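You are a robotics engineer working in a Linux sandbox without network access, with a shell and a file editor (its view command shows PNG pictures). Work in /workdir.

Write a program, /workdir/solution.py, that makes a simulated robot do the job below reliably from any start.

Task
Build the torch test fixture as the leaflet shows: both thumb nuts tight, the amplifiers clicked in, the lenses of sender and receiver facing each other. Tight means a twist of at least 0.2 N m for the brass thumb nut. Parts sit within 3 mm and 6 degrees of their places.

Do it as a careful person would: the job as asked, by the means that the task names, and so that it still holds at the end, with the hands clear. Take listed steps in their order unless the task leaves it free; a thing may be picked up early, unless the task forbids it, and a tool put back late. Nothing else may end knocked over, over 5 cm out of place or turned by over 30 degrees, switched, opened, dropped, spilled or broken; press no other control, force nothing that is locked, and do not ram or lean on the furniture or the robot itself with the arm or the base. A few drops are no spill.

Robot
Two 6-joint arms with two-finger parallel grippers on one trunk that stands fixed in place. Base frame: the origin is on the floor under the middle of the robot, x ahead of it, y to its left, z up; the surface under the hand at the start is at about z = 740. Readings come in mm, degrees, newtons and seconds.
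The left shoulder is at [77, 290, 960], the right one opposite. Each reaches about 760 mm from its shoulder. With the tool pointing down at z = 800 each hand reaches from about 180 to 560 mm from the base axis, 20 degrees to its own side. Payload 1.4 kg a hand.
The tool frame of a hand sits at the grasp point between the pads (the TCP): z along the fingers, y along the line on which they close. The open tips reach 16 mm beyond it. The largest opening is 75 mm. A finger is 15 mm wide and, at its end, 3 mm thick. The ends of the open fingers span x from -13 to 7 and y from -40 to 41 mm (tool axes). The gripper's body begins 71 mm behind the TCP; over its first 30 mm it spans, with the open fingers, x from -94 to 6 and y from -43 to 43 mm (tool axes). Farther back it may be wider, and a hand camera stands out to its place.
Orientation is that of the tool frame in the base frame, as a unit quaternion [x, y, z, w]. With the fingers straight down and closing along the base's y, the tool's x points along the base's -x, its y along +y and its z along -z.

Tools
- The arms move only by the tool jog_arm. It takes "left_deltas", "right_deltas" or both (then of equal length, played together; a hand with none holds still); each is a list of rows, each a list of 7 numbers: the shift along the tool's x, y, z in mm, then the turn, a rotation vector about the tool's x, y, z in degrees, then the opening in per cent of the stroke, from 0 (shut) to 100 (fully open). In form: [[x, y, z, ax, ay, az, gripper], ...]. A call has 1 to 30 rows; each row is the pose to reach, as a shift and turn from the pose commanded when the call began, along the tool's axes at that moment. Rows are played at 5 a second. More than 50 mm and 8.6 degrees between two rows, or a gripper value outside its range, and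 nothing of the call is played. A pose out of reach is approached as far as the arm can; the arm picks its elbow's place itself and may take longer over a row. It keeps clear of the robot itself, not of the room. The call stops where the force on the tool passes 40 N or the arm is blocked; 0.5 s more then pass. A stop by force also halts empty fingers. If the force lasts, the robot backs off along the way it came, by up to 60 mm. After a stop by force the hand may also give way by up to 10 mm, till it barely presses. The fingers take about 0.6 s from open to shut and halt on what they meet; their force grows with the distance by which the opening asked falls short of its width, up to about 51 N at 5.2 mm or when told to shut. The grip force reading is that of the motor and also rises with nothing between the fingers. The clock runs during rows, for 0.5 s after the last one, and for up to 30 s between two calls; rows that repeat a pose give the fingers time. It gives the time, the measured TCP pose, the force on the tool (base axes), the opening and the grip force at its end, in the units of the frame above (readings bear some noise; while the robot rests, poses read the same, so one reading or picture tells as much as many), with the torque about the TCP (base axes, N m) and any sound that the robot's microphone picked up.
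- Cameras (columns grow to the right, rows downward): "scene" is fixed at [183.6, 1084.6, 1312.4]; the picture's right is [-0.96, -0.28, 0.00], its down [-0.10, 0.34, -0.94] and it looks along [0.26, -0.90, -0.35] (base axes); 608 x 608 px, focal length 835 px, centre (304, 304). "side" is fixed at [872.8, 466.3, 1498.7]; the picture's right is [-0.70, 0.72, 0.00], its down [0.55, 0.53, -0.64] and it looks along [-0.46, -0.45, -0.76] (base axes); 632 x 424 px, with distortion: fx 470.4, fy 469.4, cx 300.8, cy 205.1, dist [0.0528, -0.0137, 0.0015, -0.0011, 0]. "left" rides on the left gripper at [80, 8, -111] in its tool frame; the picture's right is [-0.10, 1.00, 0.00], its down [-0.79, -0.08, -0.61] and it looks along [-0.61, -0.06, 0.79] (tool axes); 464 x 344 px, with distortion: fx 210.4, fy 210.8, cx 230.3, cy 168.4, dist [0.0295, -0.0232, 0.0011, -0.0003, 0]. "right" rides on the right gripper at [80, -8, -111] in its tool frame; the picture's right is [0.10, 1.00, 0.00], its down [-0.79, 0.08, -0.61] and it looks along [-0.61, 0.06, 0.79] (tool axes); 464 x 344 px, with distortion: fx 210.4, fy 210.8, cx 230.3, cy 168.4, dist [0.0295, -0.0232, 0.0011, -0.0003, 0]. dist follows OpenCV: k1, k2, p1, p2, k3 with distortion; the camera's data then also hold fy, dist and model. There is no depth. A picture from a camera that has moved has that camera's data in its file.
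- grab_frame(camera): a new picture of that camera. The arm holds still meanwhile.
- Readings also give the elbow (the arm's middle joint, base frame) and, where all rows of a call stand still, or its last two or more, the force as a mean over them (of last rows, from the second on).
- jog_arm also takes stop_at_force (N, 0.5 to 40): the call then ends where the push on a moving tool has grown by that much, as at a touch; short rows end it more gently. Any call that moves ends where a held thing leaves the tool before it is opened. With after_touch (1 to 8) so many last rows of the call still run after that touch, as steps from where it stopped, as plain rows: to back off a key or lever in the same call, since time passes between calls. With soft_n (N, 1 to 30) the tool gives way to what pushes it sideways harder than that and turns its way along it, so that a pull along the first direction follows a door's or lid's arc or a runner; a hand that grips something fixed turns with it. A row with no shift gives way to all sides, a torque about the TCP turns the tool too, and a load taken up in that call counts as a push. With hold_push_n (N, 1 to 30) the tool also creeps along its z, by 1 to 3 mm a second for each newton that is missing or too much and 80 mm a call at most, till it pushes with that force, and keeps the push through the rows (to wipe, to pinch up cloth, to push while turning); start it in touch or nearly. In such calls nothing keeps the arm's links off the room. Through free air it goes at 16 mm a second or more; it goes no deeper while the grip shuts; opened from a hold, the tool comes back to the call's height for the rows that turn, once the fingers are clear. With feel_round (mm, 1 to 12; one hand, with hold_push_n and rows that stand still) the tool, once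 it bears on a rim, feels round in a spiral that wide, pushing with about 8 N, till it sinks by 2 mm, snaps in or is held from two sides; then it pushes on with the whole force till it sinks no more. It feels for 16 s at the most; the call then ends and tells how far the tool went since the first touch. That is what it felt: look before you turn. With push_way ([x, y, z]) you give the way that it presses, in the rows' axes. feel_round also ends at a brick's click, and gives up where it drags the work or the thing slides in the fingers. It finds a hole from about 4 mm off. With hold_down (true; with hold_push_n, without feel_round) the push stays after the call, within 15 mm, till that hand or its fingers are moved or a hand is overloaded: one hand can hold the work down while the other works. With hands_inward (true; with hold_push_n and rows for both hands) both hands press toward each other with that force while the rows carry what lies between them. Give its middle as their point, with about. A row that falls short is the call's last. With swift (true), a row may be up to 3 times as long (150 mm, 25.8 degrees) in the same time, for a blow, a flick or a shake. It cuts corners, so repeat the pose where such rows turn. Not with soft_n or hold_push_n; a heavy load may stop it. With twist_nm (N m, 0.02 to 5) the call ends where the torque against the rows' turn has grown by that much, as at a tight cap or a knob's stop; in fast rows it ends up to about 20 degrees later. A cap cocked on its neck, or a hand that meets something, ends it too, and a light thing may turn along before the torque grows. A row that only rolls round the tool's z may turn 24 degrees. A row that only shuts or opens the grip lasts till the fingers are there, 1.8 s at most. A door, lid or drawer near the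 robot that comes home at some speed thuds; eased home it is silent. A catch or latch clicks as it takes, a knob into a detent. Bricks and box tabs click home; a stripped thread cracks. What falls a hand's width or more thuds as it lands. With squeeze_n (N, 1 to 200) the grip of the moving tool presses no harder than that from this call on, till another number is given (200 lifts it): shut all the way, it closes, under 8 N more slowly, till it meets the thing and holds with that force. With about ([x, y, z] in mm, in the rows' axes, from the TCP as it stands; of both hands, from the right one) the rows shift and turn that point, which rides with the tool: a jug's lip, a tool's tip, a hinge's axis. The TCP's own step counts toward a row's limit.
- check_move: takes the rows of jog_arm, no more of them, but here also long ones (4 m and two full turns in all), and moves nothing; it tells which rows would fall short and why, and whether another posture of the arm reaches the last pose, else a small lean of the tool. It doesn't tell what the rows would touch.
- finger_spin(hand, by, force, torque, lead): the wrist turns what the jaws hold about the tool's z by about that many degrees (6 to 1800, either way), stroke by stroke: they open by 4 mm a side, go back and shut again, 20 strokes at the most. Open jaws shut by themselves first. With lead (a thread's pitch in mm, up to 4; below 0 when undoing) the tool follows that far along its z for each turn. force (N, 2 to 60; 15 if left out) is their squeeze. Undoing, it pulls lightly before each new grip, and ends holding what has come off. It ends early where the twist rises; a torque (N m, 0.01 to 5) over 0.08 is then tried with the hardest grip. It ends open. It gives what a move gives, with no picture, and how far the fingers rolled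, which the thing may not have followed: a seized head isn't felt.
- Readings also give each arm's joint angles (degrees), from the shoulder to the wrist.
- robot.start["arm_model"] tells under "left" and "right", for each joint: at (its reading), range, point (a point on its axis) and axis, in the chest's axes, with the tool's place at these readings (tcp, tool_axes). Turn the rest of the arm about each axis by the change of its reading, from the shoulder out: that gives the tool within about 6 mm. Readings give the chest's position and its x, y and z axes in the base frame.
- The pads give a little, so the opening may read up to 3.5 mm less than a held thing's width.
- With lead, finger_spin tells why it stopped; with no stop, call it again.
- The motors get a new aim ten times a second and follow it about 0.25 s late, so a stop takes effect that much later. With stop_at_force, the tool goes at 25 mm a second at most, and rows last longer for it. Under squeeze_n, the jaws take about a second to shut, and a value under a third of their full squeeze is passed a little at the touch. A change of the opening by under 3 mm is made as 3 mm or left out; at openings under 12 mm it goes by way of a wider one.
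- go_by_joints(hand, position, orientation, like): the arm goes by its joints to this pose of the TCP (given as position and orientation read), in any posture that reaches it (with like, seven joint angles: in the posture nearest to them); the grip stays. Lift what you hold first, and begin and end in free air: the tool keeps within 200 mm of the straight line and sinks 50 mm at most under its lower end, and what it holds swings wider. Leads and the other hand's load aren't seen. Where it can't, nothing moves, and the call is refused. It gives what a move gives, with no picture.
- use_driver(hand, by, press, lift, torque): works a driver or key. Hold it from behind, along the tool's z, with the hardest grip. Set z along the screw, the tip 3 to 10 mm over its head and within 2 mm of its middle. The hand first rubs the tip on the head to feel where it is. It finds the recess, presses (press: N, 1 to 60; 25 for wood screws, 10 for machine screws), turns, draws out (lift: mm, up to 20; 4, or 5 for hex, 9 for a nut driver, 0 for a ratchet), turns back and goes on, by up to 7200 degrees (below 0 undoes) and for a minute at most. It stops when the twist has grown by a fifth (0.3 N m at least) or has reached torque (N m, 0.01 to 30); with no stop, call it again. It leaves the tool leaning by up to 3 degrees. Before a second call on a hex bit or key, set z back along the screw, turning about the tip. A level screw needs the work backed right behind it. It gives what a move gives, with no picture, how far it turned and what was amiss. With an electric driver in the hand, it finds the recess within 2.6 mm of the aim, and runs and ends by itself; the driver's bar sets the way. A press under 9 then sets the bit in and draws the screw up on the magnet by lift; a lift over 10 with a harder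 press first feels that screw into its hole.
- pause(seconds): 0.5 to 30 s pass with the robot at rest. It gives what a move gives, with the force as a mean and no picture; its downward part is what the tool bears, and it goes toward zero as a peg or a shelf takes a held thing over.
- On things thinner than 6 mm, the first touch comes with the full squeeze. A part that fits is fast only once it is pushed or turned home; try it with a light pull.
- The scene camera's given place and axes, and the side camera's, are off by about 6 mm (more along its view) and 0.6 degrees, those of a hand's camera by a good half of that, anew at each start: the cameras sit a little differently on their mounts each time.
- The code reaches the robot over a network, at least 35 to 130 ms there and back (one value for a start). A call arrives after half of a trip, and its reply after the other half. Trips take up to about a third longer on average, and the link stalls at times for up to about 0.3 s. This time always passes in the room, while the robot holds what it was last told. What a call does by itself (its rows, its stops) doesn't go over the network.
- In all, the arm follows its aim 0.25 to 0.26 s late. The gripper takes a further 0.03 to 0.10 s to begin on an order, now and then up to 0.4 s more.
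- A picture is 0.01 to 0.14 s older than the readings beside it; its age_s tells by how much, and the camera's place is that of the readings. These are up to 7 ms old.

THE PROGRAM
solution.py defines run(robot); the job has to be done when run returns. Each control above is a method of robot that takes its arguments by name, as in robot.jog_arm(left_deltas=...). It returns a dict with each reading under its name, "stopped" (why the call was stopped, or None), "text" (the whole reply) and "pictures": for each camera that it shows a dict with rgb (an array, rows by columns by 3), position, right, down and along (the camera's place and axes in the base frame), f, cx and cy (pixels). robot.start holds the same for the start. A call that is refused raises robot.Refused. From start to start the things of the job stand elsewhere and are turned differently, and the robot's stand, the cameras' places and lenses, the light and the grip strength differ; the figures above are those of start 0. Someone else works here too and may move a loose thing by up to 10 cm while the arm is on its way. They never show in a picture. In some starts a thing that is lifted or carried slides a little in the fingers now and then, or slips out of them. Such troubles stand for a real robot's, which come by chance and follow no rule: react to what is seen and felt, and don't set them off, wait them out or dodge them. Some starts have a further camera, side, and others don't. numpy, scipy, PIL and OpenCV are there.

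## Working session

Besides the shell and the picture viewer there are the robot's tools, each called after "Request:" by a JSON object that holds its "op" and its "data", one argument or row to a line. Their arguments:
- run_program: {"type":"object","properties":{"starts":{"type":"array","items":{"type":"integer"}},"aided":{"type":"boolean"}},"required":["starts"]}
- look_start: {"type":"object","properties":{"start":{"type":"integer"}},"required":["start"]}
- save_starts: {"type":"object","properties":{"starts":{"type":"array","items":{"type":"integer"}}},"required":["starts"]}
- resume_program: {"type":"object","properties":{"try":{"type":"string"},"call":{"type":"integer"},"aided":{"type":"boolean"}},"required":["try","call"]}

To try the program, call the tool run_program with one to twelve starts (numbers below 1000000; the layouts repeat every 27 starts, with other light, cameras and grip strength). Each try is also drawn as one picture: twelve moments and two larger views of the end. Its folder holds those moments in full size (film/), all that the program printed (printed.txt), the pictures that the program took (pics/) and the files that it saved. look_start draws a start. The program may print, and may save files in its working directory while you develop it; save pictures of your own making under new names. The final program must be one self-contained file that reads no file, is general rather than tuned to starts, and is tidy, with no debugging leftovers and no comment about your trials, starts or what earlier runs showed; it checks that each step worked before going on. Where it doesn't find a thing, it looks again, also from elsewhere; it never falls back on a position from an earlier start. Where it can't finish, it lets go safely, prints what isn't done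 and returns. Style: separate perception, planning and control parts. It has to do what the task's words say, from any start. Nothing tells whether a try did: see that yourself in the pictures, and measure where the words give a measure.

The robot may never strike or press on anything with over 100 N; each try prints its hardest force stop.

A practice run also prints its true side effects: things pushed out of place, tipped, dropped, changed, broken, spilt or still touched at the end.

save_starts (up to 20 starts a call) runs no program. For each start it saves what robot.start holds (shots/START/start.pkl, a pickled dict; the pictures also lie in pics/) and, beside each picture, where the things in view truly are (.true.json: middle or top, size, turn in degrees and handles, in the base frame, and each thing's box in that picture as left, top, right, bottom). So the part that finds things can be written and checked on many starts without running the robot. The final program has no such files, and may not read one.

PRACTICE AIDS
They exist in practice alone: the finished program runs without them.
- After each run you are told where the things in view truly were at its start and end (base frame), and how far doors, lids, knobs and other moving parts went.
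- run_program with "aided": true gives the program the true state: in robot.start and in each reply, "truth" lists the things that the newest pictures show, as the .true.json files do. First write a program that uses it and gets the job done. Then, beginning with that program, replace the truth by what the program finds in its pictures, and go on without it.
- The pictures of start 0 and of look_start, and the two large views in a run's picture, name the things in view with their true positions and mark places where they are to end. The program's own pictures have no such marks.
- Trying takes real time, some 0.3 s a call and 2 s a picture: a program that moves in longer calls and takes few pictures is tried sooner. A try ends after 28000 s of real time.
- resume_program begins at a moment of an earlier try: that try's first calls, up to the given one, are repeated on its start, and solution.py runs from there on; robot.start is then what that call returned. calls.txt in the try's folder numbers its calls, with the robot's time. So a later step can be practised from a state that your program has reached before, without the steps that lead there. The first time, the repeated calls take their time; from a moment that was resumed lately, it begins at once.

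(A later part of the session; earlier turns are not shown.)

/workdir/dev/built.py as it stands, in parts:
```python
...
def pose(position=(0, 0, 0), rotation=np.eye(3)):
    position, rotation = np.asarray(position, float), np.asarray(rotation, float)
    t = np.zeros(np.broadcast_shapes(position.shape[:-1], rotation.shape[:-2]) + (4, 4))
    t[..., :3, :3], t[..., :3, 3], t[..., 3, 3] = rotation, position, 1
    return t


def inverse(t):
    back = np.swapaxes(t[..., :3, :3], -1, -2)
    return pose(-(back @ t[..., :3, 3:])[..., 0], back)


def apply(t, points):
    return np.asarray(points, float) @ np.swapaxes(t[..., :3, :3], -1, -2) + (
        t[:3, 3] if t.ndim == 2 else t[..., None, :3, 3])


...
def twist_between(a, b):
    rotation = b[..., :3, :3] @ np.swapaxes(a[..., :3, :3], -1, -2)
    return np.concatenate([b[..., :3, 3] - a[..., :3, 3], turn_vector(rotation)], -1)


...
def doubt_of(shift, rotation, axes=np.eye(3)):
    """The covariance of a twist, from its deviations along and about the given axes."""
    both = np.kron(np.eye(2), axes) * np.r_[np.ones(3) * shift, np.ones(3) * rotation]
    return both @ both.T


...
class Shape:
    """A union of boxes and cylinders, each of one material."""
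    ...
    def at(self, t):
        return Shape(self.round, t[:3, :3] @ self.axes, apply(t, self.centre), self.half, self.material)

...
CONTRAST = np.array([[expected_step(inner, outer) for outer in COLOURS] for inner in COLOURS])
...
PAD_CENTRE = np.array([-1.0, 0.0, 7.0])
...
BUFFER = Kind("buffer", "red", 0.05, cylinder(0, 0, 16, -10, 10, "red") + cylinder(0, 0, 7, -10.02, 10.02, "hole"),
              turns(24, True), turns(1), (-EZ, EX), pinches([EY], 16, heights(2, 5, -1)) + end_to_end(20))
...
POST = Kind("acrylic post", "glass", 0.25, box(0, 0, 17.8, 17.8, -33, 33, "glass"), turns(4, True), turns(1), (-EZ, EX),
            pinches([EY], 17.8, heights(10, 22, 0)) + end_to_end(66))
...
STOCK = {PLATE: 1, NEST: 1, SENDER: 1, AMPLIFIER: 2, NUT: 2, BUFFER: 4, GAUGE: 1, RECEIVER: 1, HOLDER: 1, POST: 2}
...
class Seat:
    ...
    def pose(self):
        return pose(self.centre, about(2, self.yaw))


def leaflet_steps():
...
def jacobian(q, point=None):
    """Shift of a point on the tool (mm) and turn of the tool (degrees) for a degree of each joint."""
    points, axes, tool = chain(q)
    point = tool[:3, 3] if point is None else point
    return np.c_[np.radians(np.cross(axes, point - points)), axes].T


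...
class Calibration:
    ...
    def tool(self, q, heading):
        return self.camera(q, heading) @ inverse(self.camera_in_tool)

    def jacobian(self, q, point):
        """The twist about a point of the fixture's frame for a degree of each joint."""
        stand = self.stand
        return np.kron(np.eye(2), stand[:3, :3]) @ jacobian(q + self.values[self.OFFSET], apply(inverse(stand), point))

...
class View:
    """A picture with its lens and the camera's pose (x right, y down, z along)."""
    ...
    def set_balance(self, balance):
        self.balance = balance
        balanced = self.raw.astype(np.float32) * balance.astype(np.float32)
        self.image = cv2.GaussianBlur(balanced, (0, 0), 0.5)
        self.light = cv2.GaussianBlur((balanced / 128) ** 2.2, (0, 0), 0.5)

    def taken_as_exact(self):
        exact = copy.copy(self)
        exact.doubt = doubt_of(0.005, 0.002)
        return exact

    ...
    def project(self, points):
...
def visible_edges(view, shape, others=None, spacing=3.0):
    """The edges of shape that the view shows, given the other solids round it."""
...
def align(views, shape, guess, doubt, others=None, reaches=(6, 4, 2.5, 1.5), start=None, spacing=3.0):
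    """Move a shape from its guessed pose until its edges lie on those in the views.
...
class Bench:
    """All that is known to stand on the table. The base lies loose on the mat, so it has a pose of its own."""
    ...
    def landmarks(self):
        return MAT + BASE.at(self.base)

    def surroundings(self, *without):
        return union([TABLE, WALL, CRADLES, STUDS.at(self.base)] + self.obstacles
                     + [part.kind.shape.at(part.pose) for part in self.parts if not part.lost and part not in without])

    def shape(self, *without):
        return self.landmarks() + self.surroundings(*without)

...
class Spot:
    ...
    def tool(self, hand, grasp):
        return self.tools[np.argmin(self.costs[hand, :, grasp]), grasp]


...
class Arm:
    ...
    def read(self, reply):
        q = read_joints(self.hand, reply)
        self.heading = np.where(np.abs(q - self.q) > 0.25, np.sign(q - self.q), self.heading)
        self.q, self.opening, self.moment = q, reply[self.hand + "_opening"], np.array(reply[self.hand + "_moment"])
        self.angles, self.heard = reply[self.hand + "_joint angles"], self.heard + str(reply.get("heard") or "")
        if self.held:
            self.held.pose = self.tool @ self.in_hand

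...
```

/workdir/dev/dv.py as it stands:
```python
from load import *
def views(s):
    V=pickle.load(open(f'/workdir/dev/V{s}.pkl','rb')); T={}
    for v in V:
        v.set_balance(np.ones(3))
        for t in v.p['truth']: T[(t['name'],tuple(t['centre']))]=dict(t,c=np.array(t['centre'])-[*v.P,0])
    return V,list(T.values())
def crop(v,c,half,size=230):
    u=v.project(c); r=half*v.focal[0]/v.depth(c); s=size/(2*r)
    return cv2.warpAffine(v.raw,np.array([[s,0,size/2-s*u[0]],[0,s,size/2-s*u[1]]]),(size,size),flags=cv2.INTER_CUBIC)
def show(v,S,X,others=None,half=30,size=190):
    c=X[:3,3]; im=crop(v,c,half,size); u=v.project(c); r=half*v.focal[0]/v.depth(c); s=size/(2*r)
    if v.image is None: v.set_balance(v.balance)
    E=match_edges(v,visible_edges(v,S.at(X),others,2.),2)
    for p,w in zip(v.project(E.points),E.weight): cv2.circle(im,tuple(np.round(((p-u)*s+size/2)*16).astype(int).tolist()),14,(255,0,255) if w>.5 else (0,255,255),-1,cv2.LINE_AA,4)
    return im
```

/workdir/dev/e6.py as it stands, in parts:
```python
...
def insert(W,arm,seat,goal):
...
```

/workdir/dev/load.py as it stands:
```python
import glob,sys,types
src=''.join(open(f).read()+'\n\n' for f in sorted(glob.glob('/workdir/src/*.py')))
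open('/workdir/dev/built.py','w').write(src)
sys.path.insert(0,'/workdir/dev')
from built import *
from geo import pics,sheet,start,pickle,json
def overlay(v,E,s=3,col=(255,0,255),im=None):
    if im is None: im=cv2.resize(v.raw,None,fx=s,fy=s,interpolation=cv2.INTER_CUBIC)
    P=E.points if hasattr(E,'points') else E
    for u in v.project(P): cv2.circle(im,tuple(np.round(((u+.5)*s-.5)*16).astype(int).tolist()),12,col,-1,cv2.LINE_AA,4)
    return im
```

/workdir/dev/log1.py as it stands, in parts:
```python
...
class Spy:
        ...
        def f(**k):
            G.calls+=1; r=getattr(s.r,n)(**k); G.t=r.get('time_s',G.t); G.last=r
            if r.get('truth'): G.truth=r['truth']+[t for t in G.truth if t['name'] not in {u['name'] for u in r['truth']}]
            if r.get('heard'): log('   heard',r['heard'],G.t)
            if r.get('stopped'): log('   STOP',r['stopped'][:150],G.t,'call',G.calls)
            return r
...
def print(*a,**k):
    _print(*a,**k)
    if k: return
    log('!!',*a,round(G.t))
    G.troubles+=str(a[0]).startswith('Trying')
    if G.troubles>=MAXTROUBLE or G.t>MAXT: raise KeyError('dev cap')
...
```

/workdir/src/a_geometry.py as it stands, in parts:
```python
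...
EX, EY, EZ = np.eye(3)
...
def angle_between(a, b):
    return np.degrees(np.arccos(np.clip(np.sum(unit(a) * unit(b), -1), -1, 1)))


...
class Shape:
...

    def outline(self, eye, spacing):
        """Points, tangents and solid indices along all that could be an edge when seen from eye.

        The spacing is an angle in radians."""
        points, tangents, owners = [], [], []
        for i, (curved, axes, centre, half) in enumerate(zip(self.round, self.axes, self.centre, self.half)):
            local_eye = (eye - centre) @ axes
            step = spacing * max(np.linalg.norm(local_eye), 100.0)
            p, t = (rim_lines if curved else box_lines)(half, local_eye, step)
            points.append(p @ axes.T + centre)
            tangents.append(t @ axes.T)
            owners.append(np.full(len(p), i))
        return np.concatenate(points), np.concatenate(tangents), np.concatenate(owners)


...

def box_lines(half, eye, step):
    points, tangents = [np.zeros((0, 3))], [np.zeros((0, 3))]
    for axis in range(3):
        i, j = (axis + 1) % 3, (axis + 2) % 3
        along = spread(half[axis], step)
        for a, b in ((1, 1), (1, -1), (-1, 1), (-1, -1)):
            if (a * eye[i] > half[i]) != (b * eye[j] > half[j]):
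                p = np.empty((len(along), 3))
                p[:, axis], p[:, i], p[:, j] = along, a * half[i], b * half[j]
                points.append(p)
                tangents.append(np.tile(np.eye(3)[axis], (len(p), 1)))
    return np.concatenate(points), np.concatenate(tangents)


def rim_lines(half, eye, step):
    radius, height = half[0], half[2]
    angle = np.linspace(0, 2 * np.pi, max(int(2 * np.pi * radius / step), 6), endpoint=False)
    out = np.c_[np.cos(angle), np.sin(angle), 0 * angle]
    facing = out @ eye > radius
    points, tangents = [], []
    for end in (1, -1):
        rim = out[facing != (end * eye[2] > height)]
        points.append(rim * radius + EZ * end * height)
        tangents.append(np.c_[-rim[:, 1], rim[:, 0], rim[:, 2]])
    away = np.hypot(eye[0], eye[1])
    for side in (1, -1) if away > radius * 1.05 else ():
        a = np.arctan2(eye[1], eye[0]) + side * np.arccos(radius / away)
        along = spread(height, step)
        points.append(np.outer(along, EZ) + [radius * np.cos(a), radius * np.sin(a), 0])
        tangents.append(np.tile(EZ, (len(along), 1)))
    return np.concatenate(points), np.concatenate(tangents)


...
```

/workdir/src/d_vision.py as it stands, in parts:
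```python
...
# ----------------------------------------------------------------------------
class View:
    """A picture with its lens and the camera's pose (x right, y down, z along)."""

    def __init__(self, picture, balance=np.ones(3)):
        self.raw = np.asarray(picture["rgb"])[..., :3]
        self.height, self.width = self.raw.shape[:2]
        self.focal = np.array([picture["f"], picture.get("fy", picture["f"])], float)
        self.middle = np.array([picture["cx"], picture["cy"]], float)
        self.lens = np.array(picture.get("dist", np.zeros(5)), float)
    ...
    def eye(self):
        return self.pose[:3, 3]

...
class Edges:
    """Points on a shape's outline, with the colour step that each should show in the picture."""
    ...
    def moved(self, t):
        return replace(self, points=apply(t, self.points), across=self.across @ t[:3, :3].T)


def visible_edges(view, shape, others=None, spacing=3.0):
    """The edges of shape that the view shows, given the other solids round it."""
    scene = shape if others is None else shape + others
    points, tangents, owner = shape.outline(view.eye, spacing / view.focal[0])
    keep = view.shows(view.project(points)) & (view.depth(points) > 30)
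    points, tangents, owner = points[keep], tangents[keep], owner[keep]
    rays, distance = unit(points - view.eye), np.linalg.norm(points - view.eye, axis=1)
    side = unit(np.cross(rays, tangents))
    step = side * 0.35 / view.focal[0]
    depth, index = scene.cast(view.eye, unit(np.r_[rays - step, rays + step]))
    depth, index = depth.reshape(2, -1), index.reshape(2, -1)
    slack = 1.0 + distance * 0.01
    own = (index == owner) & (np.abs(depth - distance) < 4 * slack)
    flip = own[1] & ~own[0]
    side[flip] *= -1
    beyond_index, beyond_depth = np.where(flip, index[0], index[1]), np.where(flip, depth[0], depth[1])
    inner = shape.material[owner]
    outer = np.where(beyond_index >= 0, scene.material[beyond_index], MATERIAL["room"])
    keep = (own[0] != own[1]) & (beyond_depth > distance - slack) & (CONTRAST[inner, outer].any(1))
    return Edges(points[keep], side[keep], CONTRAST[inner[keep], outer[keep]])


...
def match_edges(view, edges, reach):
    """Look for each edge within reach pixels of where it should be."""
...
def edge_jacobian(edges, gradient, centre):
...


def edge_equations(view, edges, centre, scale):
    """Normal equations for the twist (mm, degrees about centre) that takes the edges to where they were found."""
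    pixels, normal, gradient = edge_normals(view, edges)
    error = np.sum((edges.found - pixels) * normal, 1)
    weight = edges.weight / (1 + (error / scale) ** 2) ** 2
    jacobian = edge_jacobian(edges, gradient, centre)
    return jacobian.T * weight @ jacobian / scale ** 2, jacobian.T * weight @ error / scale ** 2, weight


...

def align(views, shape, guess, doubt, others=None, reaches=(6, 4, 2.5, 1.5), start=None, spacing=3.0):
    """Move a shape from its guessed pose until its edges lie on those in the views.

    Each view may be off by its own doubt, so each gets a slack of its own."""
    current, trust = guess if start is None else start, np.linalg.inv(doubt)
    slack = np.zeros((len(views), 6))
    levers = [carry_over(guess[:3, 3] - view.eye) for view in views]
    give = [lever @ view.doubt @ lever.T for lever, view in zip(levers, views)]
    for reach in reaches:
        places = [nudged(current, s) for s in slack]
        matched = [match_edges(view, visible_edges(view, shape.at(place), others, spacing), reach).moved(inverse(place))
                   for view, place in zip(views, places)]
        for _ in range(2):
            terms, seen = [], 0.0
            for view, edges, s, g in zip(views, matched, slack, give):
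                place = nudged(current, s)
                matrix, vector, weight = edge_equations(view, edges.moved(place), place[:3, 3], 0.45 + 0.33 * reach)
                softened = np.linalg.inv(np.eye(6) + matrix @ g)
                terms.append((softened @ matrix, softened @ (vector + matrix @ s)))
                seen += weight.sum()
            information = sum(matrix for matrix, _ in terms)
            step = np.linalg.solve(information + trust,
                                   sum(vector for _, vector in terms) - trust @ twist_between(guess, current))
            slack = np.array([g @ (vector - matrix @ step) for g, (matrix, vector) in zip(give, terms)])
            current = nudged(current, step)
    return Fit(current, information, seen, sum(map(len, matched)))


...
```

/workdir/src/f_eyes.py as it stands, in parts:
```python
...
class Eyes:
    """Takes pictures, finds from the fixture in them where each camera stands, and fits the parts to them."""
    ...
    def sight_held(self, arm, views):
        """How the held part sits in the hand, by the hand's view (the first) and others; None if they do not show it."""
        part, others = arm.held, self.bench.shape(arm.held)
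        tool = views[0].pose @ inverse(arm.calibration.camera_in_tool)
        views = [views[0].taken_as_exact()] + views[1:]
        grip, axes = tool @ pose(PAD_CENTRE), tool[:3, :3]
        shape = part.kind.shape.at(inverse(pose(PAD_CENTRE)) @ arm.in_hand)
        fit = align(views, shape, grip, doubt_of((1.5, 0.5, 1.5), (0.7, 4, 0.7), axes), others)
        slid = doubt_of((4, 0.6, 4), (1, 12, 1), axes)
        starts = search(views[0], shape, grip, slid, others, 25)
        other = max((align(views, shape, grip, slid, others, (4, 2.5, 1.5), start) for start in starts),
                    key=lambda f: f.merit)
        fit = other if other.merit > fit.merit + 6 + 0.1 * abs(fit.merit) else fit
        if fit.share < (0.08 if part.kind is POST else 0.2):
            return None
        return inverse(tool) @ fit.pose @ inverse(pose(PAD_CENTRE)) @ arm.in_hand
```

View /workdir/runs/018_start3/film.png

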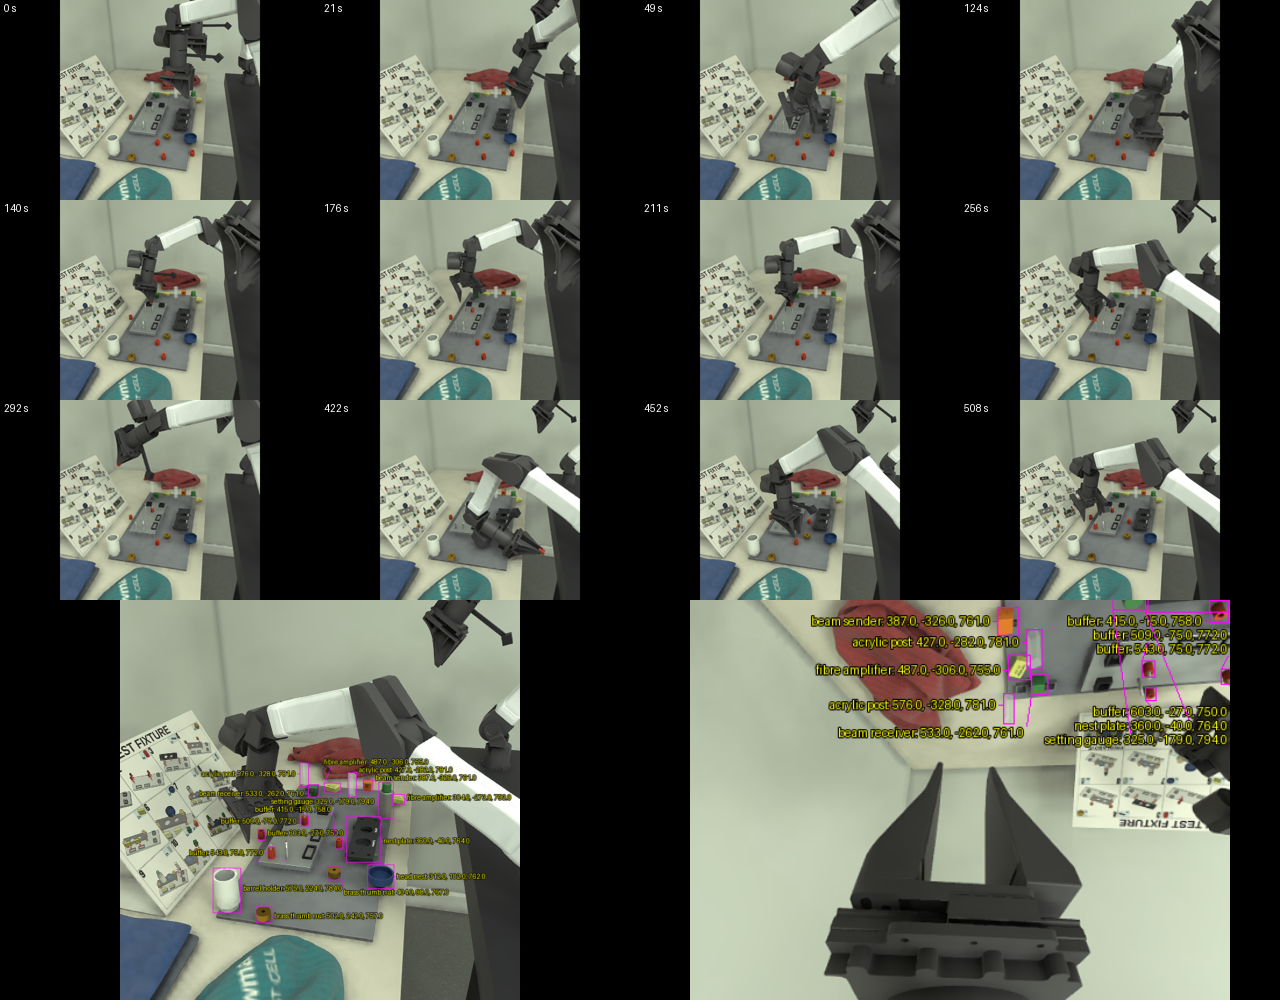

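```bash
cd /workdir && export OMP_NUM_THREADS=1 && cat > dev/cs.py <<'E'
"""load saved cases"""
from load import *
import glob,re
KINDS={k.name:k for k in STOCK}
def mkview(d):
    v=View.__new__(View); d=dict(d); v.raw=cv2.imdecode(d.pop('png'),-1); fr=cv2.imdecode(d.pop('free'),-1); v.__dict__.update(d); v.free=fr; v.set_balance(v.balance); return v
def load_case(path):
    c=pickle.load(open(path,'rb')); c['views']=[mkview(d) for d in c['views']]; B=Bench(); b=c['bench']; B.base=b['base']; B.obstacles=[Shape(*o) for o in b['obstacles']]
    seats=leaflet_steps()
    for p,(n,po,lost,seat) in zip(B.parts,b['parts']):
        p.pose,p.lost=po,lost
        if seat: p.seat=min((s for s in seats if s.kind is p.kind),key=lambda s:np.linalg.norm(np.array(s.centre)-p.position))
    c['bench']=B; c['part']=B.parts[c['index']] if 'index' in c else None; return c
def cpath(run,n): return glob.glob(f'/workdir/runs/{run}/case_{n:03d}_*.pkl')[0]
def true_of(c,kind,place):
    T=[t for t in c['truth'] if t['name']==kind.name]
    if not T: return None
    p=apply(place,(3*('beam' in kind.name),0,0)); t=min(T,key=lambda t:np.linalg.norm(np.array(t['centre'])-c['F']-p)); return np.array(t['centre'])-c['F']-p,t
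def crop(v,shape,others,s=5,half=45,extra=None):
    E=visible_edges(v,shape,others); im=overlay(v,E,s)
    if extra is not None: im=overlay(v,visible_edges(v,extra,others),s,(0,255,255),im)
    u=v.project(shape.centre.mean(0)); x0,y0=np.clip(u-half,0,[v.width-2*half,v.height-2*half]).astype(int)
    return im[y0*s:(y0+2*half)*s,x0*s:(x0+2*half)*s]
def save(ims,name,cols=4):
    ims=ims+[ims[0]*0]*(-len(ims)%cols); cv2.imwrite('/workdir/v/'+name,np.concatenate([np.concatenate(ims[i:i+cols],1) for i in range(0,len(ims),cols)])[...,::-1])
np.set_printoptions(precision=1,suppress=True,linewidth=200)
E
cat > /tmp/a.py <<'E'
import sys; sys.path.insert(0,'/workdir/dev')
from cs import *
ims=[]
for n in (35,36,37,29,60,61,64,69):
    c=load_case(cpath('018_start0',n)); v=c['views'][0]; p=c['part']; tool=v.pose@inverse(c['mount'])
    ims.append(crop(v,p.kind.shape.at(tool@c['result']),c['bench'].shape(p),4,40,p.kind.shape.at(tool@c['in_hand'])))
print(c['truth'][0])
save(ims,'held.png')
E
python3 /tmp/a.py
```

```text
{'name': 'buffer', 'centre': [558.0, -76.0, 772.0], 'size': [16.0, 16.0, 20.0], 'yaw': -11.0, 'tilt': 0, 'foot_top_z': [762.0, 782.0]}
```

View /workdir/v/held.png

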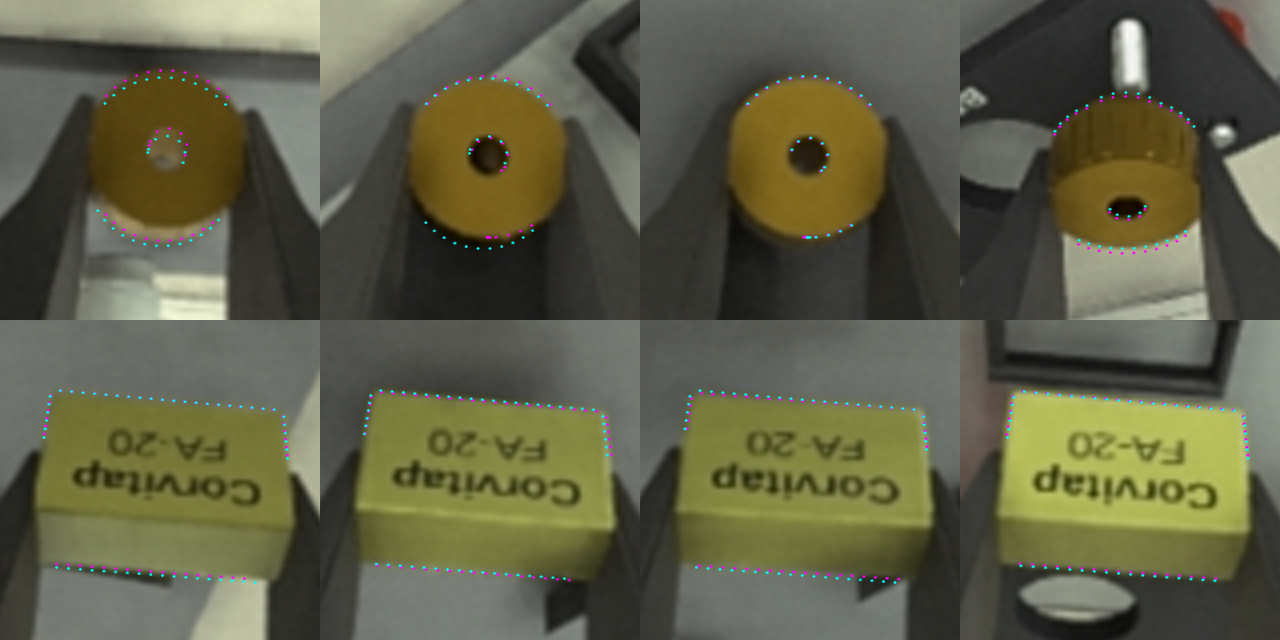

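```bash
cd /workdir && sed -n '252,285p' runs/018_start0/calls.txt | tr '\n' ';'; echo; sed -n '43,70p' runs/018_start0/calls.txt | tr '\n' ';'; echo; cat dev/p1.py; cat dev/t1.py dev/sv.py
```

```text
252 459.9 s grab_frame;253 465.4 s jog_arm;254 465.4 s grab_frame;255 465.5 s grab_frame;256 465.6 s grab_frame;257 468.4 s jog_arm;258 470.4 s jog_arm;259 471.8 s jog_arm;260 473.2 s jog_arm;261 474.2 s jog_arm;262 475.6 s jog_arm;263 485.0 s jog_arm;264 485.8 s jog_arm;265 486.9 s jog_arm;266 492.5 s jog_arm;267 493.9 s jog_arm;268 495.4 s jog_arm;269 504.4 s jog_arm;270 505.2 s jog_arm;271 506.4 s jog_arm;272 512.0 s jog_arm;273 513.4 s jog_arm;274 514.8 s jog_arm;275 522.5 s jog_arm;276 523.3 s jog_arm;277 524.5 s jog_arm;278 530.0 s jog_arm;279 531.4 s jog_arm;280 532.8 s jog_arm;281 541.9 s jog_arm;282 542.6 s jog_arm;283 543.8 s jog_arm;284 549.4 s jog_arm;285 550.9 s jog_arm;
43 89.0 s grab_frame;44 122.1 s jog_arm;45 122.2 s grab_frame;46 122.3 s grab_frame;47 122.4 s grab_frame;48 125.8 s jog_arm;49 127.8 s jog_arm;50 128.6 s jog_arm;51 129.8 s jog_arm;52 131.3 s jog_arm;53 131.4 s grab_frame;54 135.5 s jog_arm;55 135.5 s grab_frame;56 135.6 s grab_frame;57 135.7 s grab_frame;58 137.5 s jog_arm;59 138.9 s jog_arm;60 141.6 s jog_arm;61 143.6 s jog_arm;62 146.8 s jog_arm;63 150.2 s jog_arm;64 150.9 s jog_arm;65 153.0 s jog_arm;66 154.8 s jog_arm;67 154.8 s grab_frame;68 154.9 s grab_frame;69 155.0 s grab_frame;70 162.5 s jog_arm;
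from load import *
import glob,time,types
KINDS={k.name:k for k in STOCK}
def truth(s):
    seen={}
    for f in sorted(glob.glob(f'/workdir/shots/{s}/pics/*.true.json')):
        for t in json.load(open(f))['things']: seen[(t['name'],tuple(t['centre']))]=t
    return list(seen.values())
def fake(s):
    T=truth(s); pl=[t for t in T if t['name']=='nest plate'][0]['centre']; F=pose((pl[0]+150,pl[1],0))
    rb=types.SimpleNamespace(start=start(s)); arms=[Arm(rb,h) for h in HANDS]; B=Bench(); B.parts=[]
    for a in arms: a.calibration.first_stand=inverse(F)@pose(foot(a.hand))
    rng=np.random.default_rng(s)
    for t in T:
        k=KINDS[t['name']]; c=np.array(t['centre'])-F[:3,3]
        if k is PLATE: R=np.eye(3)
        elif k is AMPLIFIER: R=about(2,t['yaw']-90)@about(1,t['tilt']*rng.choice([-1,1]))
        elif k in(SENDER,RECEIVER) and 80<t['tilt']<100: R=about(2,t['yaw'])@(about(0,90*rng.choice([-1,1])) if t['foot_top_z'][1]-t['foot_top_z'][0]<28 else about(1,-90))
        else: R=about(2,t['yaw'])@about(1,t['tilt'])
        p=Part(k,pose(c,R),lost=False); p.pose=p.pose@pose((-3*(k in(SENDER,RECEIVER)),0,0)); low=k.shape.at(p.pose).lowest()
        if low<740: p.pose=shifted(p.pose,(0,0,740-low))
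        p.t=t; B.parts.append(p)
    B.obstacles=[box(65-F[0,3],-F[1,3],200,880,700,855,'room'),box(4,0,12,440,0,300,'paper').at(leaflet_pose(150,0))]
    return arms,B,F
def work(s):
    arms,B,F=fake(s); o=f'{s:2d} {F[0,3]:.0f},{F[1,3]:4.0f} '; t0=time.time()
    for seat in leaflet_steps():
        k=seat.kind; R=[(plan_pick(arms,B,p,seat),p) for p in B.parts if p.kind is k and not p.seat]
        if not R: o+=' ?'; continue
        pl,p=min(R,key=lambda r:r[0].cost if r[0] else 99)
        if pl is None: o+=f" [{k.name.split()[-1][:4]} FAIL T{p.t['tilt']} {p.position[:2].round()}]"
        else:
            n=0
            while pl and n<4:
                a=pl.arm; a.held=p; a.in_hand=inverse(pl.tool)@p.pose; a.opening=pl.width-1; r=plan_place(arms,B,a,seat); a.held=None; n+=1
                if r is None: o+=' [noplace]'; break
                p.pose=r[0]
                if r[1]: o+=f" {k.name.split()[-1][:2]}{n if n>1 else ''}{'w' if k is PLATE and pl.width<40 else ''}:{tilt_of(r[0]@inverse(a.in_hand)):.0f}"; break
                pl=plan_pick(arms,B,p,seat)
            else: o+=f' [{k.name} loop]'
        p.pose=seat.pose; p.seat=seat
        if k is NUT: r=plan_stroke(arms,B,p); o+=f'/{r[2]-r[3]:.0f}@{tilt_of(r[1]):.0f}' if r else '/NONE'
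    return o+f' t={time.time()-t0:.0f}'
if __name__=='__main__':
    import multiprocessing as mp,sys
    print('\n'.join(mp.Pool(2).map(work,[int(a) for a in sys.argv[1:]] or range(27))))
from sv import *
import multiprocessing as mp,sys
def work(f):
    D=load_survey(f); V=D['V']; B=Bench(); o=[]; t0=time.time()
    if D['start']==36: return ''
    B.obstacles=[find_leaflet(V)]+find_cloths(V)
    for k in STOCK:
        T=[t for t in D['T'] if t['name']==k.name]; s=k.name.split()[-1][:4]+':'
        for i in range(STOCK[k]+1):
            R=Finder(V,B.shape(),k).search(BENCH_AREA)
            if not R: s+=' -'; continue
            r=R[0]; b,fit,lead=r.belief,r.fit,r.lead; c=apply(fit.pose,(3*('beam' in k.name),0,0))
            t=min(T,key=lambda t:np.linalg.norm(t['c']-c)); e=np.linalg.norm(t['c']-c); tl=angle_between(fit.pose[:3,2],EZ); dt=abs(tl-t['tilt'])
            if k in(BUFFER,POST): dt=min(dt,abs(180-tl-t['tilt']))
            if i<STOCK[k]:
                if b>.7: B.parts.append(Part(k,fit.pose))
                s+=f' {b:.2f}'+(f'/{lead:.0f}' if lead<20 else '')+(f'[BAD e{e:.0f} t{tl:.0f}/{t["tilt"]} n{len(r.views)}]' if e>3 or dt>8 else '')
            else: s+=f' ({b:.2f})'
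        o.append(s)
    return f"{D['start']} t{time.time()-t0:.0f} "+' | '.join(o)
if __name__=='__main__':
    S=[f for f in SETS() if len(sys.argv)<2 or f.split('start')[1].split('/')[0] in sys.argv[1:]]
    print('\n'.join(mp.Pool(2).map(work,S)))
from p1 import *
from dv import crop,show
import os
SETS=lambda: sorted(glob.glob('/workdir/runs/*/survey.pkl'))
def load_survey(f):
    D=pickle.load(open(f,'rb')); V=[]
    for d in D['views']:
        v=View.__new__(View); v.__dict__.update(d); v.raw=cv2.imdecode(d['png'],1); v.free=cv2.imdecode(d['free'],0); v.set_balance(d['balance']); V.append(v)
    D['V']=V; D['start']=int(f.split('start')[1].split('/')[0]); T=truth(D['start']%27); pl=[t for t in T if t['name']=='nest plate'][0]['centre']; F=np.array([pl[0]+150,pl[1],0])
    D['T']=[dict(t,c=np.array(t['centre'])-F) for t in T]; D['F']=F; return D
def ortho(v,z,x=(-350,450),y=(-900,600),s=3,image=None):
    X,Y=np.meshgrid(np.arange(x[1],x[0],-s),np.arange(y[1],y[0],-s),indexing='ij'); P=np.stack([X,Y,0*X+z],-1); u=v.project(P)
    return v.sample(u,image), v.shows(u)&(v.depth(P)>30)
```

```bash
cd /workdir && export OMP_NUM_THREADS=1 && cat > /tmp/a.py <<'E'
import sys; sys.path.insert(0,'/workdir/dev')
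from cs import *
ims=[]
for n in (5,13,31,46):
    c=load_case(cpath('018_start0',n)); p=c['part']; e,t=true_of(c,p.kind,c['result']); T=pose(c['result'][:3,3]+e)
    for i,v in enumerate(c['views']):
        if i<3: ims.append(crop(v,p.kind.shape.at(c['result']),c['bench'].shape(p),5 if i==0 else 10,30 if i==0 else 15,p.kind.shape.at(T)))
ims=[ims[3*i+j] for j in range(3) for i in range(4)]
save(ims,'seat.png')
E
python3 /tmp/a.py
```

```text
(no output)
```

View /workdir/v/seat.png

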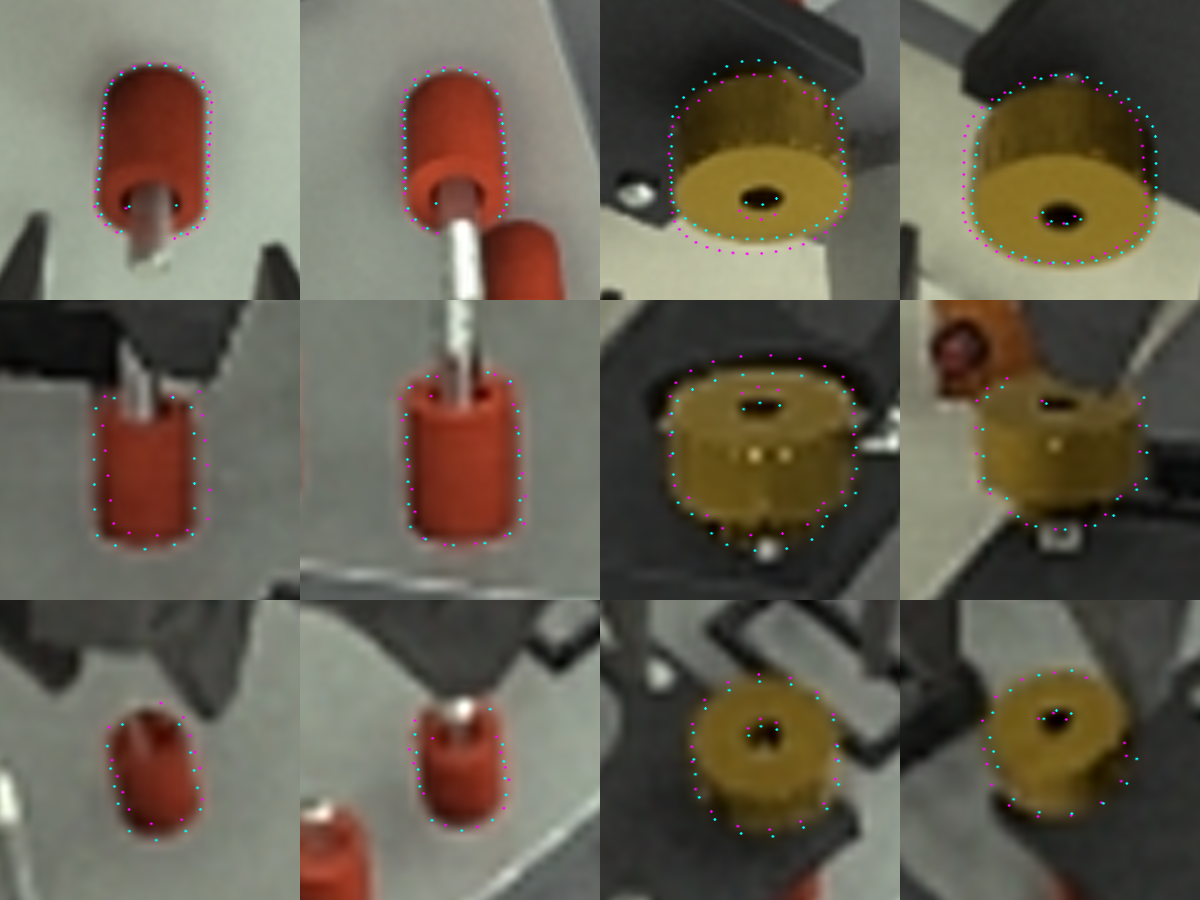

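```bash
cd /workdir && export OMP_NUM_THREADS=1 && cat > dev/ev_held.py <<'E'
from cs import *
import types,multiprocessing as mp
def work(f):
    c=load_case(f); p=c['part']; v=c['views'][0]; tool=v.pose@inverse(c['mount'])
    arm=types.SimpleNamespace(held=p,in_hand=c['in_hand'],calibration=types.SimpleNamespace(camera_in_tool=c['mount']),hand='x',pressed=False)
    E=Eyes(None,c['bench'],[]); r=E.sight_held(arm,c['views']); t=true_of(c,p.kind,tool@c['in_hand'])
    if t is None: return None
    o=[]
    for h in (c['in_hand'],c['result'],r):
        if h is None: h=c['in_hand']
        e,t=true_of(c,p.kind,tool@h); tl=angle_between((tool@h)[:3,2],EZ); d=tl-t['tilt']
        if p.kind in(BUFFER,POST): d=min(d,180-tl-t['tilt'],key=abs)
        o.append(np.r_[e@tool[:3,:3],d])
    return f.split('/')[-2][-3:]+f.split('case')[-1][:-4],np.array(o),r is None
if __name__=='__main__':
    F=sorted(f for r in sys.argv[1].split(',') for f in glob.glob(f'/workdir/runs/{r}*/case_*_held_*.pkl'))
    R=[r for r in mp.Pool(2).map(work,F) if r]
    for k in sorted({r[0][-4:] for r in R}):
        A=np.array([r[1] for r in R if r[0].endswith(k)]); print(k,len(A),'unseen',sum(r[2] for r in R if r[0].endswith(k)),'rms prior/old/new',*np.sqrt((A**2).mean(0)),'mean new',A[:,2].mean(0))
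    for n,o,u in R:
        if np.linalg.norm(o[2,:3])>2.5 or abs(o[2,3])>3.5: print(n,*o,u)
E
python3 dev/ev_held.py 018
python3 - <<'E'
import re
def sub(f,a,b,n=1):
    s=open(f).read(); assert s.count(a)>=1,(f,a); open(f,'w').write(s.replace(a,b))
g='/workdir/src/a_geometry.py'
sub(g,'''    def outline(self, eye, spacing):
        """Points, tangents and solid indices along all that could be an edge when seen from eye.

        The spacing is an angle in radians."""''','''    def outline(self, eye, spacing, creases=False):
        """Points, tangents and solid indices along all that could be an edge when seen from eye.

        The spacing is an angle in radians; creases are the edges between two faces that both show."""''')
sub(g,"(half, local_eye, step)\n","(half, local_eye, step, np.logical_or if creases else np.logical_xor)\n")
sub(g,"def box_lines(half, eye, step):","def box_lines(half, eye, step, is_edge):")
sub(g,"if (a * eye[i] > half[i]) != (b * eye[j] > half[j]):","if is_edge(a * eye[i] > half[i], b * eye[j] > half[j]):")
sub(g,"def rim_lines(half, eye, step):","def rim_lines(half, eye, step, is_edge):")
sub(g,"out[facing != (end * eye[2] > height)]","out[is_edge(facing, end * eye[2] > height)]")
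d='/workdir/src/d_vision.py'
sub(d,"def visible_edges(view, shape, others=None, spacing=3.0):","def visible_edges(view, shape, others=None, spacing=3.0, creases=False):")
sub(d,"spacing / view.focal[0])\n    keep","spacing / view.focal[0], creases)\n    keep")
sub(d,'''    return Edges(points[keep], side[keep], CONTRAST[inner[keep], outer[keep]])''','''    contrast = np.where(keep[:, None], CONTRAST[inner, outer], CREASE_CONTRAST)
    keep |= creases & own[0] & own[1] & (shape.half[owner, 2] > 1)
    return Edges(points[keep], side[keep], contrast[keep])''')
sub(d,'''    """Normal equations for the twist (mm, degrees about centre) that takes the edges to where they were found."""''','''    """Normal equations for the twist (mm, degrees about centre) that takes the edges to where they were found.

    Blur and shadow make an outline look a little fat or thin all round, which is allowed for."""''')
sub(d,'''    jacobian = edge_jacobian(edges, gradient, centre)
    return jacobian.T * weight @ jacobian / scale ** 2, jacobian.T * weight @ error / scale ** 2, weight''','''    columns = np.c_[edge_jacobian(edges, gradient, centre), error]
    swelling = weight @ columns
    products = columns.T * weight @ columns - np.outer(swelling, swelling) / (weight.sum() + (scale / SWELL) ** 2)
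    return products[:6, :6] / scale ** 2, products[:6, 6] / scale ** 2, weight''')
sub(d,"class View:",'''SWELL, CREASE_CONTRAST = 0.35, np.array([0, 0, 0, 0.58])


class View:''')
sub(d,"start=None, spacing=3.0):","start=None, spacing=3.0, creases=False):")
sub(d,'''        matched = [match_edges(view, visible_edges(view, shape.at(place), others, spacing), reach).moved(inverse(place))
                   for view, place in zip(views, places)]''','''        edges = [visible_edges(view, shape.at(place), others, spacing, creases) for view, place in zip(views, places)]
        matched = [match_edges(view, e, reach).moved(inverse(place)) for view, e, place in zip(views, edges, places)]''')
E
python3 dev/ev_held.py 018
sed -i 's/fit = align(views, shape, grip, doubt_of((1.5, 0.5, 1.5), (0.7, 4, 0.7), axes), others)/fit = align(views, shape, grip, doubt_of((1.5, 0.5, 1.5), (0.7, 4, 0.7), axes), others, creases=True)/; s/(4, 2.5, 1.5), start) for start in starts),/(4, 2.5, 1.5), start, creases=True) for start in starts),/' src/f_eyes.py; python3 dev/ev_held.py 018
```

```text
_nut 9 unseen 0 rms prior/old/new [0.8 0.5 0.9 3.4] [0.6 0.5 1.5 4.9] [0.6 0.5 1.5 4.9] mean new [-0.2 -0.3  0.2  0.8]
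ampl 15 unseen 0 rms prior/old/new [1.  0.8 0.6 2.9] [0.6 0.9 0.9 3.1] [0.6 0.9 0.9 3.1] mean new [ 0.4 -0.7  0.5  0.6]
buff 20 unseen 0 rms prior/old/new [1.6 0.4 1.2 2. ] [1.  0.5 1.  1.8] [1.  0.5 1.  1.8] mean new [ 0.4  0.  -0.7 -0. ]
plat 2 unseen 0 rms prior/old/new [0.9 0.3 0.4 0.1] [0.9 0.3 0.2 0.5] [0.9 0.3 0.2 0.5] mean new [-0.9 -0.2 -0.1 -0.3]
rt0_017_held_buff [ 0.4  0.   0.7 -5.7] [ 0.8 -0.1 -0.5 -4.7] [ 0.8 -0.1 -0.5 -4.7] False
rt0_036_held_nut [ 0.1  0.7 -0.5 -0.1] [-0.7  0.4 -2.1  9.8] [-0.7  0.4 -2.1  9.8] False
rt0_037_held_nut [ -1.2   0.   -1.7 -10. ] [ -0.5   0.1  -2.7 -10.1] [ -0.5   0.1  -2.7 -10.1] False
rt0_068_held_ampl [ 0.6 -0.1  0.3  3.7] [ 0.8 -0.6 -0.   3.9] [ 0.8 -0.6 -0.   3.9] False
rt0_070_held_ampl [ 0.6 -0.3  0.6 -6.9] [ 0.3 -0.4  1.5 -6.7] [ 0.3 -0.4  1.5 -6.7] False
rt0_081_held_ampl [ 0.8 -0.6  1.3  4.6] [ 0.6 -0.8  0.7  4.6] [ 0.6 -0.8  0.7  4.6] False
rt3_015_held_buff [ 3.7  1.2 -3.5 -1.5] [ 3.4  1.2 -3.1 -0.7] [ 3.4  1.2 -3.1 -0.7] False
_nut 9 unseen 0 rms prior/old/new [0.8 0.5 0.9 3.4] [0.6 0.5 1.5 4.9] [0.5 0.5 1.2 4.7] mean new [-0.  -0.3 -0.1  0.2]
ampl 15 unseen 0 rms prior/old/new [1.  0.8 0.6 2.9] [0.6 0.9 0.9 3.1] [0.6 0.9 0.9 2.9] mean new [ 0.5 -0.7  0.5 -0.3]
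buff 20 unseen 0 rms prior/old/new [1.6 0.4 1.2 2. ] [1.  0.5 1.  1.8] [0.9 0.5 1.  1.7] mean new [ 0.4  0.  -0.7 -0.2]
plat 2 unseen 0 rms prior/old/new [0.9 0.3 0.4 0.1] [0.9 0.3 0.2 0.5] [0.9 0.2 0.4 0.3] mean new [-0.8 -0.2 -0.3 -0.1]
rt0_017_held_buff [ 0.4  0.   0.7 -5.7] [ 0.8 -0.1 -0.5 -4.7] [ 0.7 -0.1 -0.5 -4.7] False
rt0_036_held_nut [ 0.1  0.7 -0.5 -0.1] [-0.7  0.4 -2.1  9.8] [-0.6  0.4 -2.1  9.9] False
rt0_037_held_nut [ -1.2   0.   -1.7 -10. ] [ -0.5   0.1  -2.7 -10.1] [-0.6  0.1 -2.4 -9.9] False
rt0_065_held_ampl [ 1.4 -1.  -0.3 -3.7] [ 0.2 -1.1  1.5 -1.4] [ 0.3 -1.1  1.4 -3.9] False
rt0_070_held_ampl [ 0.6 -0.3  0.6 -6.9] [ 0.3 -0.4  1.5 -6.7] [ 0.4 -0.4  1.4 -6. ] False
rt0_074_held_ampl [ 0.7 -0.9 -0.1 -3.4] [-0.3 -0.9  1.5 -2.1] [-0.2 -0.8  1.4 -3.6] False
rt0_081_held_ampl [ 0.8 -0.6  1.3  4.6] [ 0.6 -0.8  0.7  4.6] [ 0.5 -0.8  0.8  4.2] False
rt3_015_held_buff [ 3.7  1.2 -3.5 -1.5] [ 3.4  1.2 -3.1 -0.7] [ 3.3  1.2 -3.  -0.9] False
_nut 9 unseen 0 rms prior/old/new [0.8 0.5 0.9 3.4] [0.6 0.5 1.5 4.9] [0.5 0.5 1.4 4.9] mean new [-0.1 -0.3  0.1  0.1]
ampl 15 unseen 0 rms prior/old/new [1.  0.8 0.6 2.9] [0.6 0.9 0.9 3.1] [0.7 0.9 0.9 2. ] mean new [ 0.6 -0.6  0.5  0.2]
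buff 20 unseen 0 rms prior/old/new [1.6 0.4 1.2 2. ] [1.  0.5 1.  1.8] [0.9 0.5 1.  1.7] mean new [ 0.4  0.  -0.7 -0.3]
plat 2 unseen 0 rms prior/old/new [0.9 0.3 0.4 0.1] [0.9 0.3 0.2 0.5] [0.9 0.3 0.4 0.4] mean new [-0.8 -0.3 -0.4 -0.2]
rt0_036_held_nut [ 0.1  0.7 -0.5 -0.1] [-0.7  0.4 -2.1  9.8] [-0.5  0.5 -2.4 10.2] False
rt0_037_held_nut [ -1.2   0.   -1.7 -10. ] [ -0.5   0.1  -2.7 -10.1] [ -0.6   0.1  -2.5 -10.3] False
rt0_070_held_ampl [ 0.6 -0.3  0.6 -6.9] [ 0.3 -0.4  1.5 -6.7] [ 0.5 -0.4  1.4 -4.9] False
rt0_082_held_ampl [ 0.6 -1.2  0.2 -1. ] [-0.  -1.1  0.7  2.4] [-0.6 -1.1  1.5  4.5] False
rt3_015_held_buff [ 3.7  1.2 -3.5 -1.5] [ 3.4  1.2 -3.1 -0.7] [ 3.2  1.2 -2.7 -2.6] False
```

```bash
cd /workdir && export OMP_NUM_THREADS=1 && cat > /tmp/a.py <<'E'
import sys; sys.path.insert(0,'/workdir/dev')
from cs import *
c=load_case(cpath('018_start3',15)); v=c['views'][0]; p=c['part']; B=c['bench']
im=overlay(v,visible_edges(v,B.landmarks(),B.surroundings()),2); print(np.sqrt(np.diag(v.doubt)))
c=load_case(cpath('018_start0',36)); v=c['views'][0]; p=c['part']; B=c['bench']; tool=v.pose@inverse(c['mount'])
im2=overlay(v,visible_edges(v,B.landmarks(),B.surroundings()),2); print(np.sqrt(np.diag(v.doubt)))
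save([im,im2],'a.png',2)
axes=tool[:3,:3]; grip=tool@pose(PAD_CENTRE); shape=p.kind.shape.at(inverse(pose(PAD_CENTRE))@c['in_hand'])
for vs in ([v.taken_as_exact()],[v.taken_as_exact()]+c['views'][1:]):
  for d in (doubt_of((1.5, 0.5, 1.5), (0.7, 4, 0.7), axes),doubt_of((1.5, 0.5, 1.5), (0.7, 1, 0.7), axes),doubt_of((4, 0.6, 4), (1, 12, 1), axes)):
    f=align(vs,shape,grip,d,B.shape(p),creases=True); t=twist_between(grip,f.pose); print(t[:3]@axes,t[3:]@axes,f.seen,f.expected)
E
python3 /tmp/a.py
```

```text
[0.4 0.3 0.4 0.1 0.1 0.1]
[0.3 0.3 0.2 0.1 0.1 0. ]
[-0.1  0.   0.1] [0.  4.5 0. ] 26.624536924397 45
[ 0.1  0.  -0.5] [-0.   0.2 -0. ] 21.556143400217778 44
[-1.   0.2  1.8] [-0.1 13.1 -0.1] 34.44719674511254 44
[ 0.2  0.1 -0.4] [0.  2.9 0. ] 31.986001252839632 53
[ 0.3  0.  -0.8] [-0.   0.2 -0. ] 27.268838664235957 52
[-0.6  0.2  1.2] [-0.2 12.5 -0.1] 40.52151785070457 54
```

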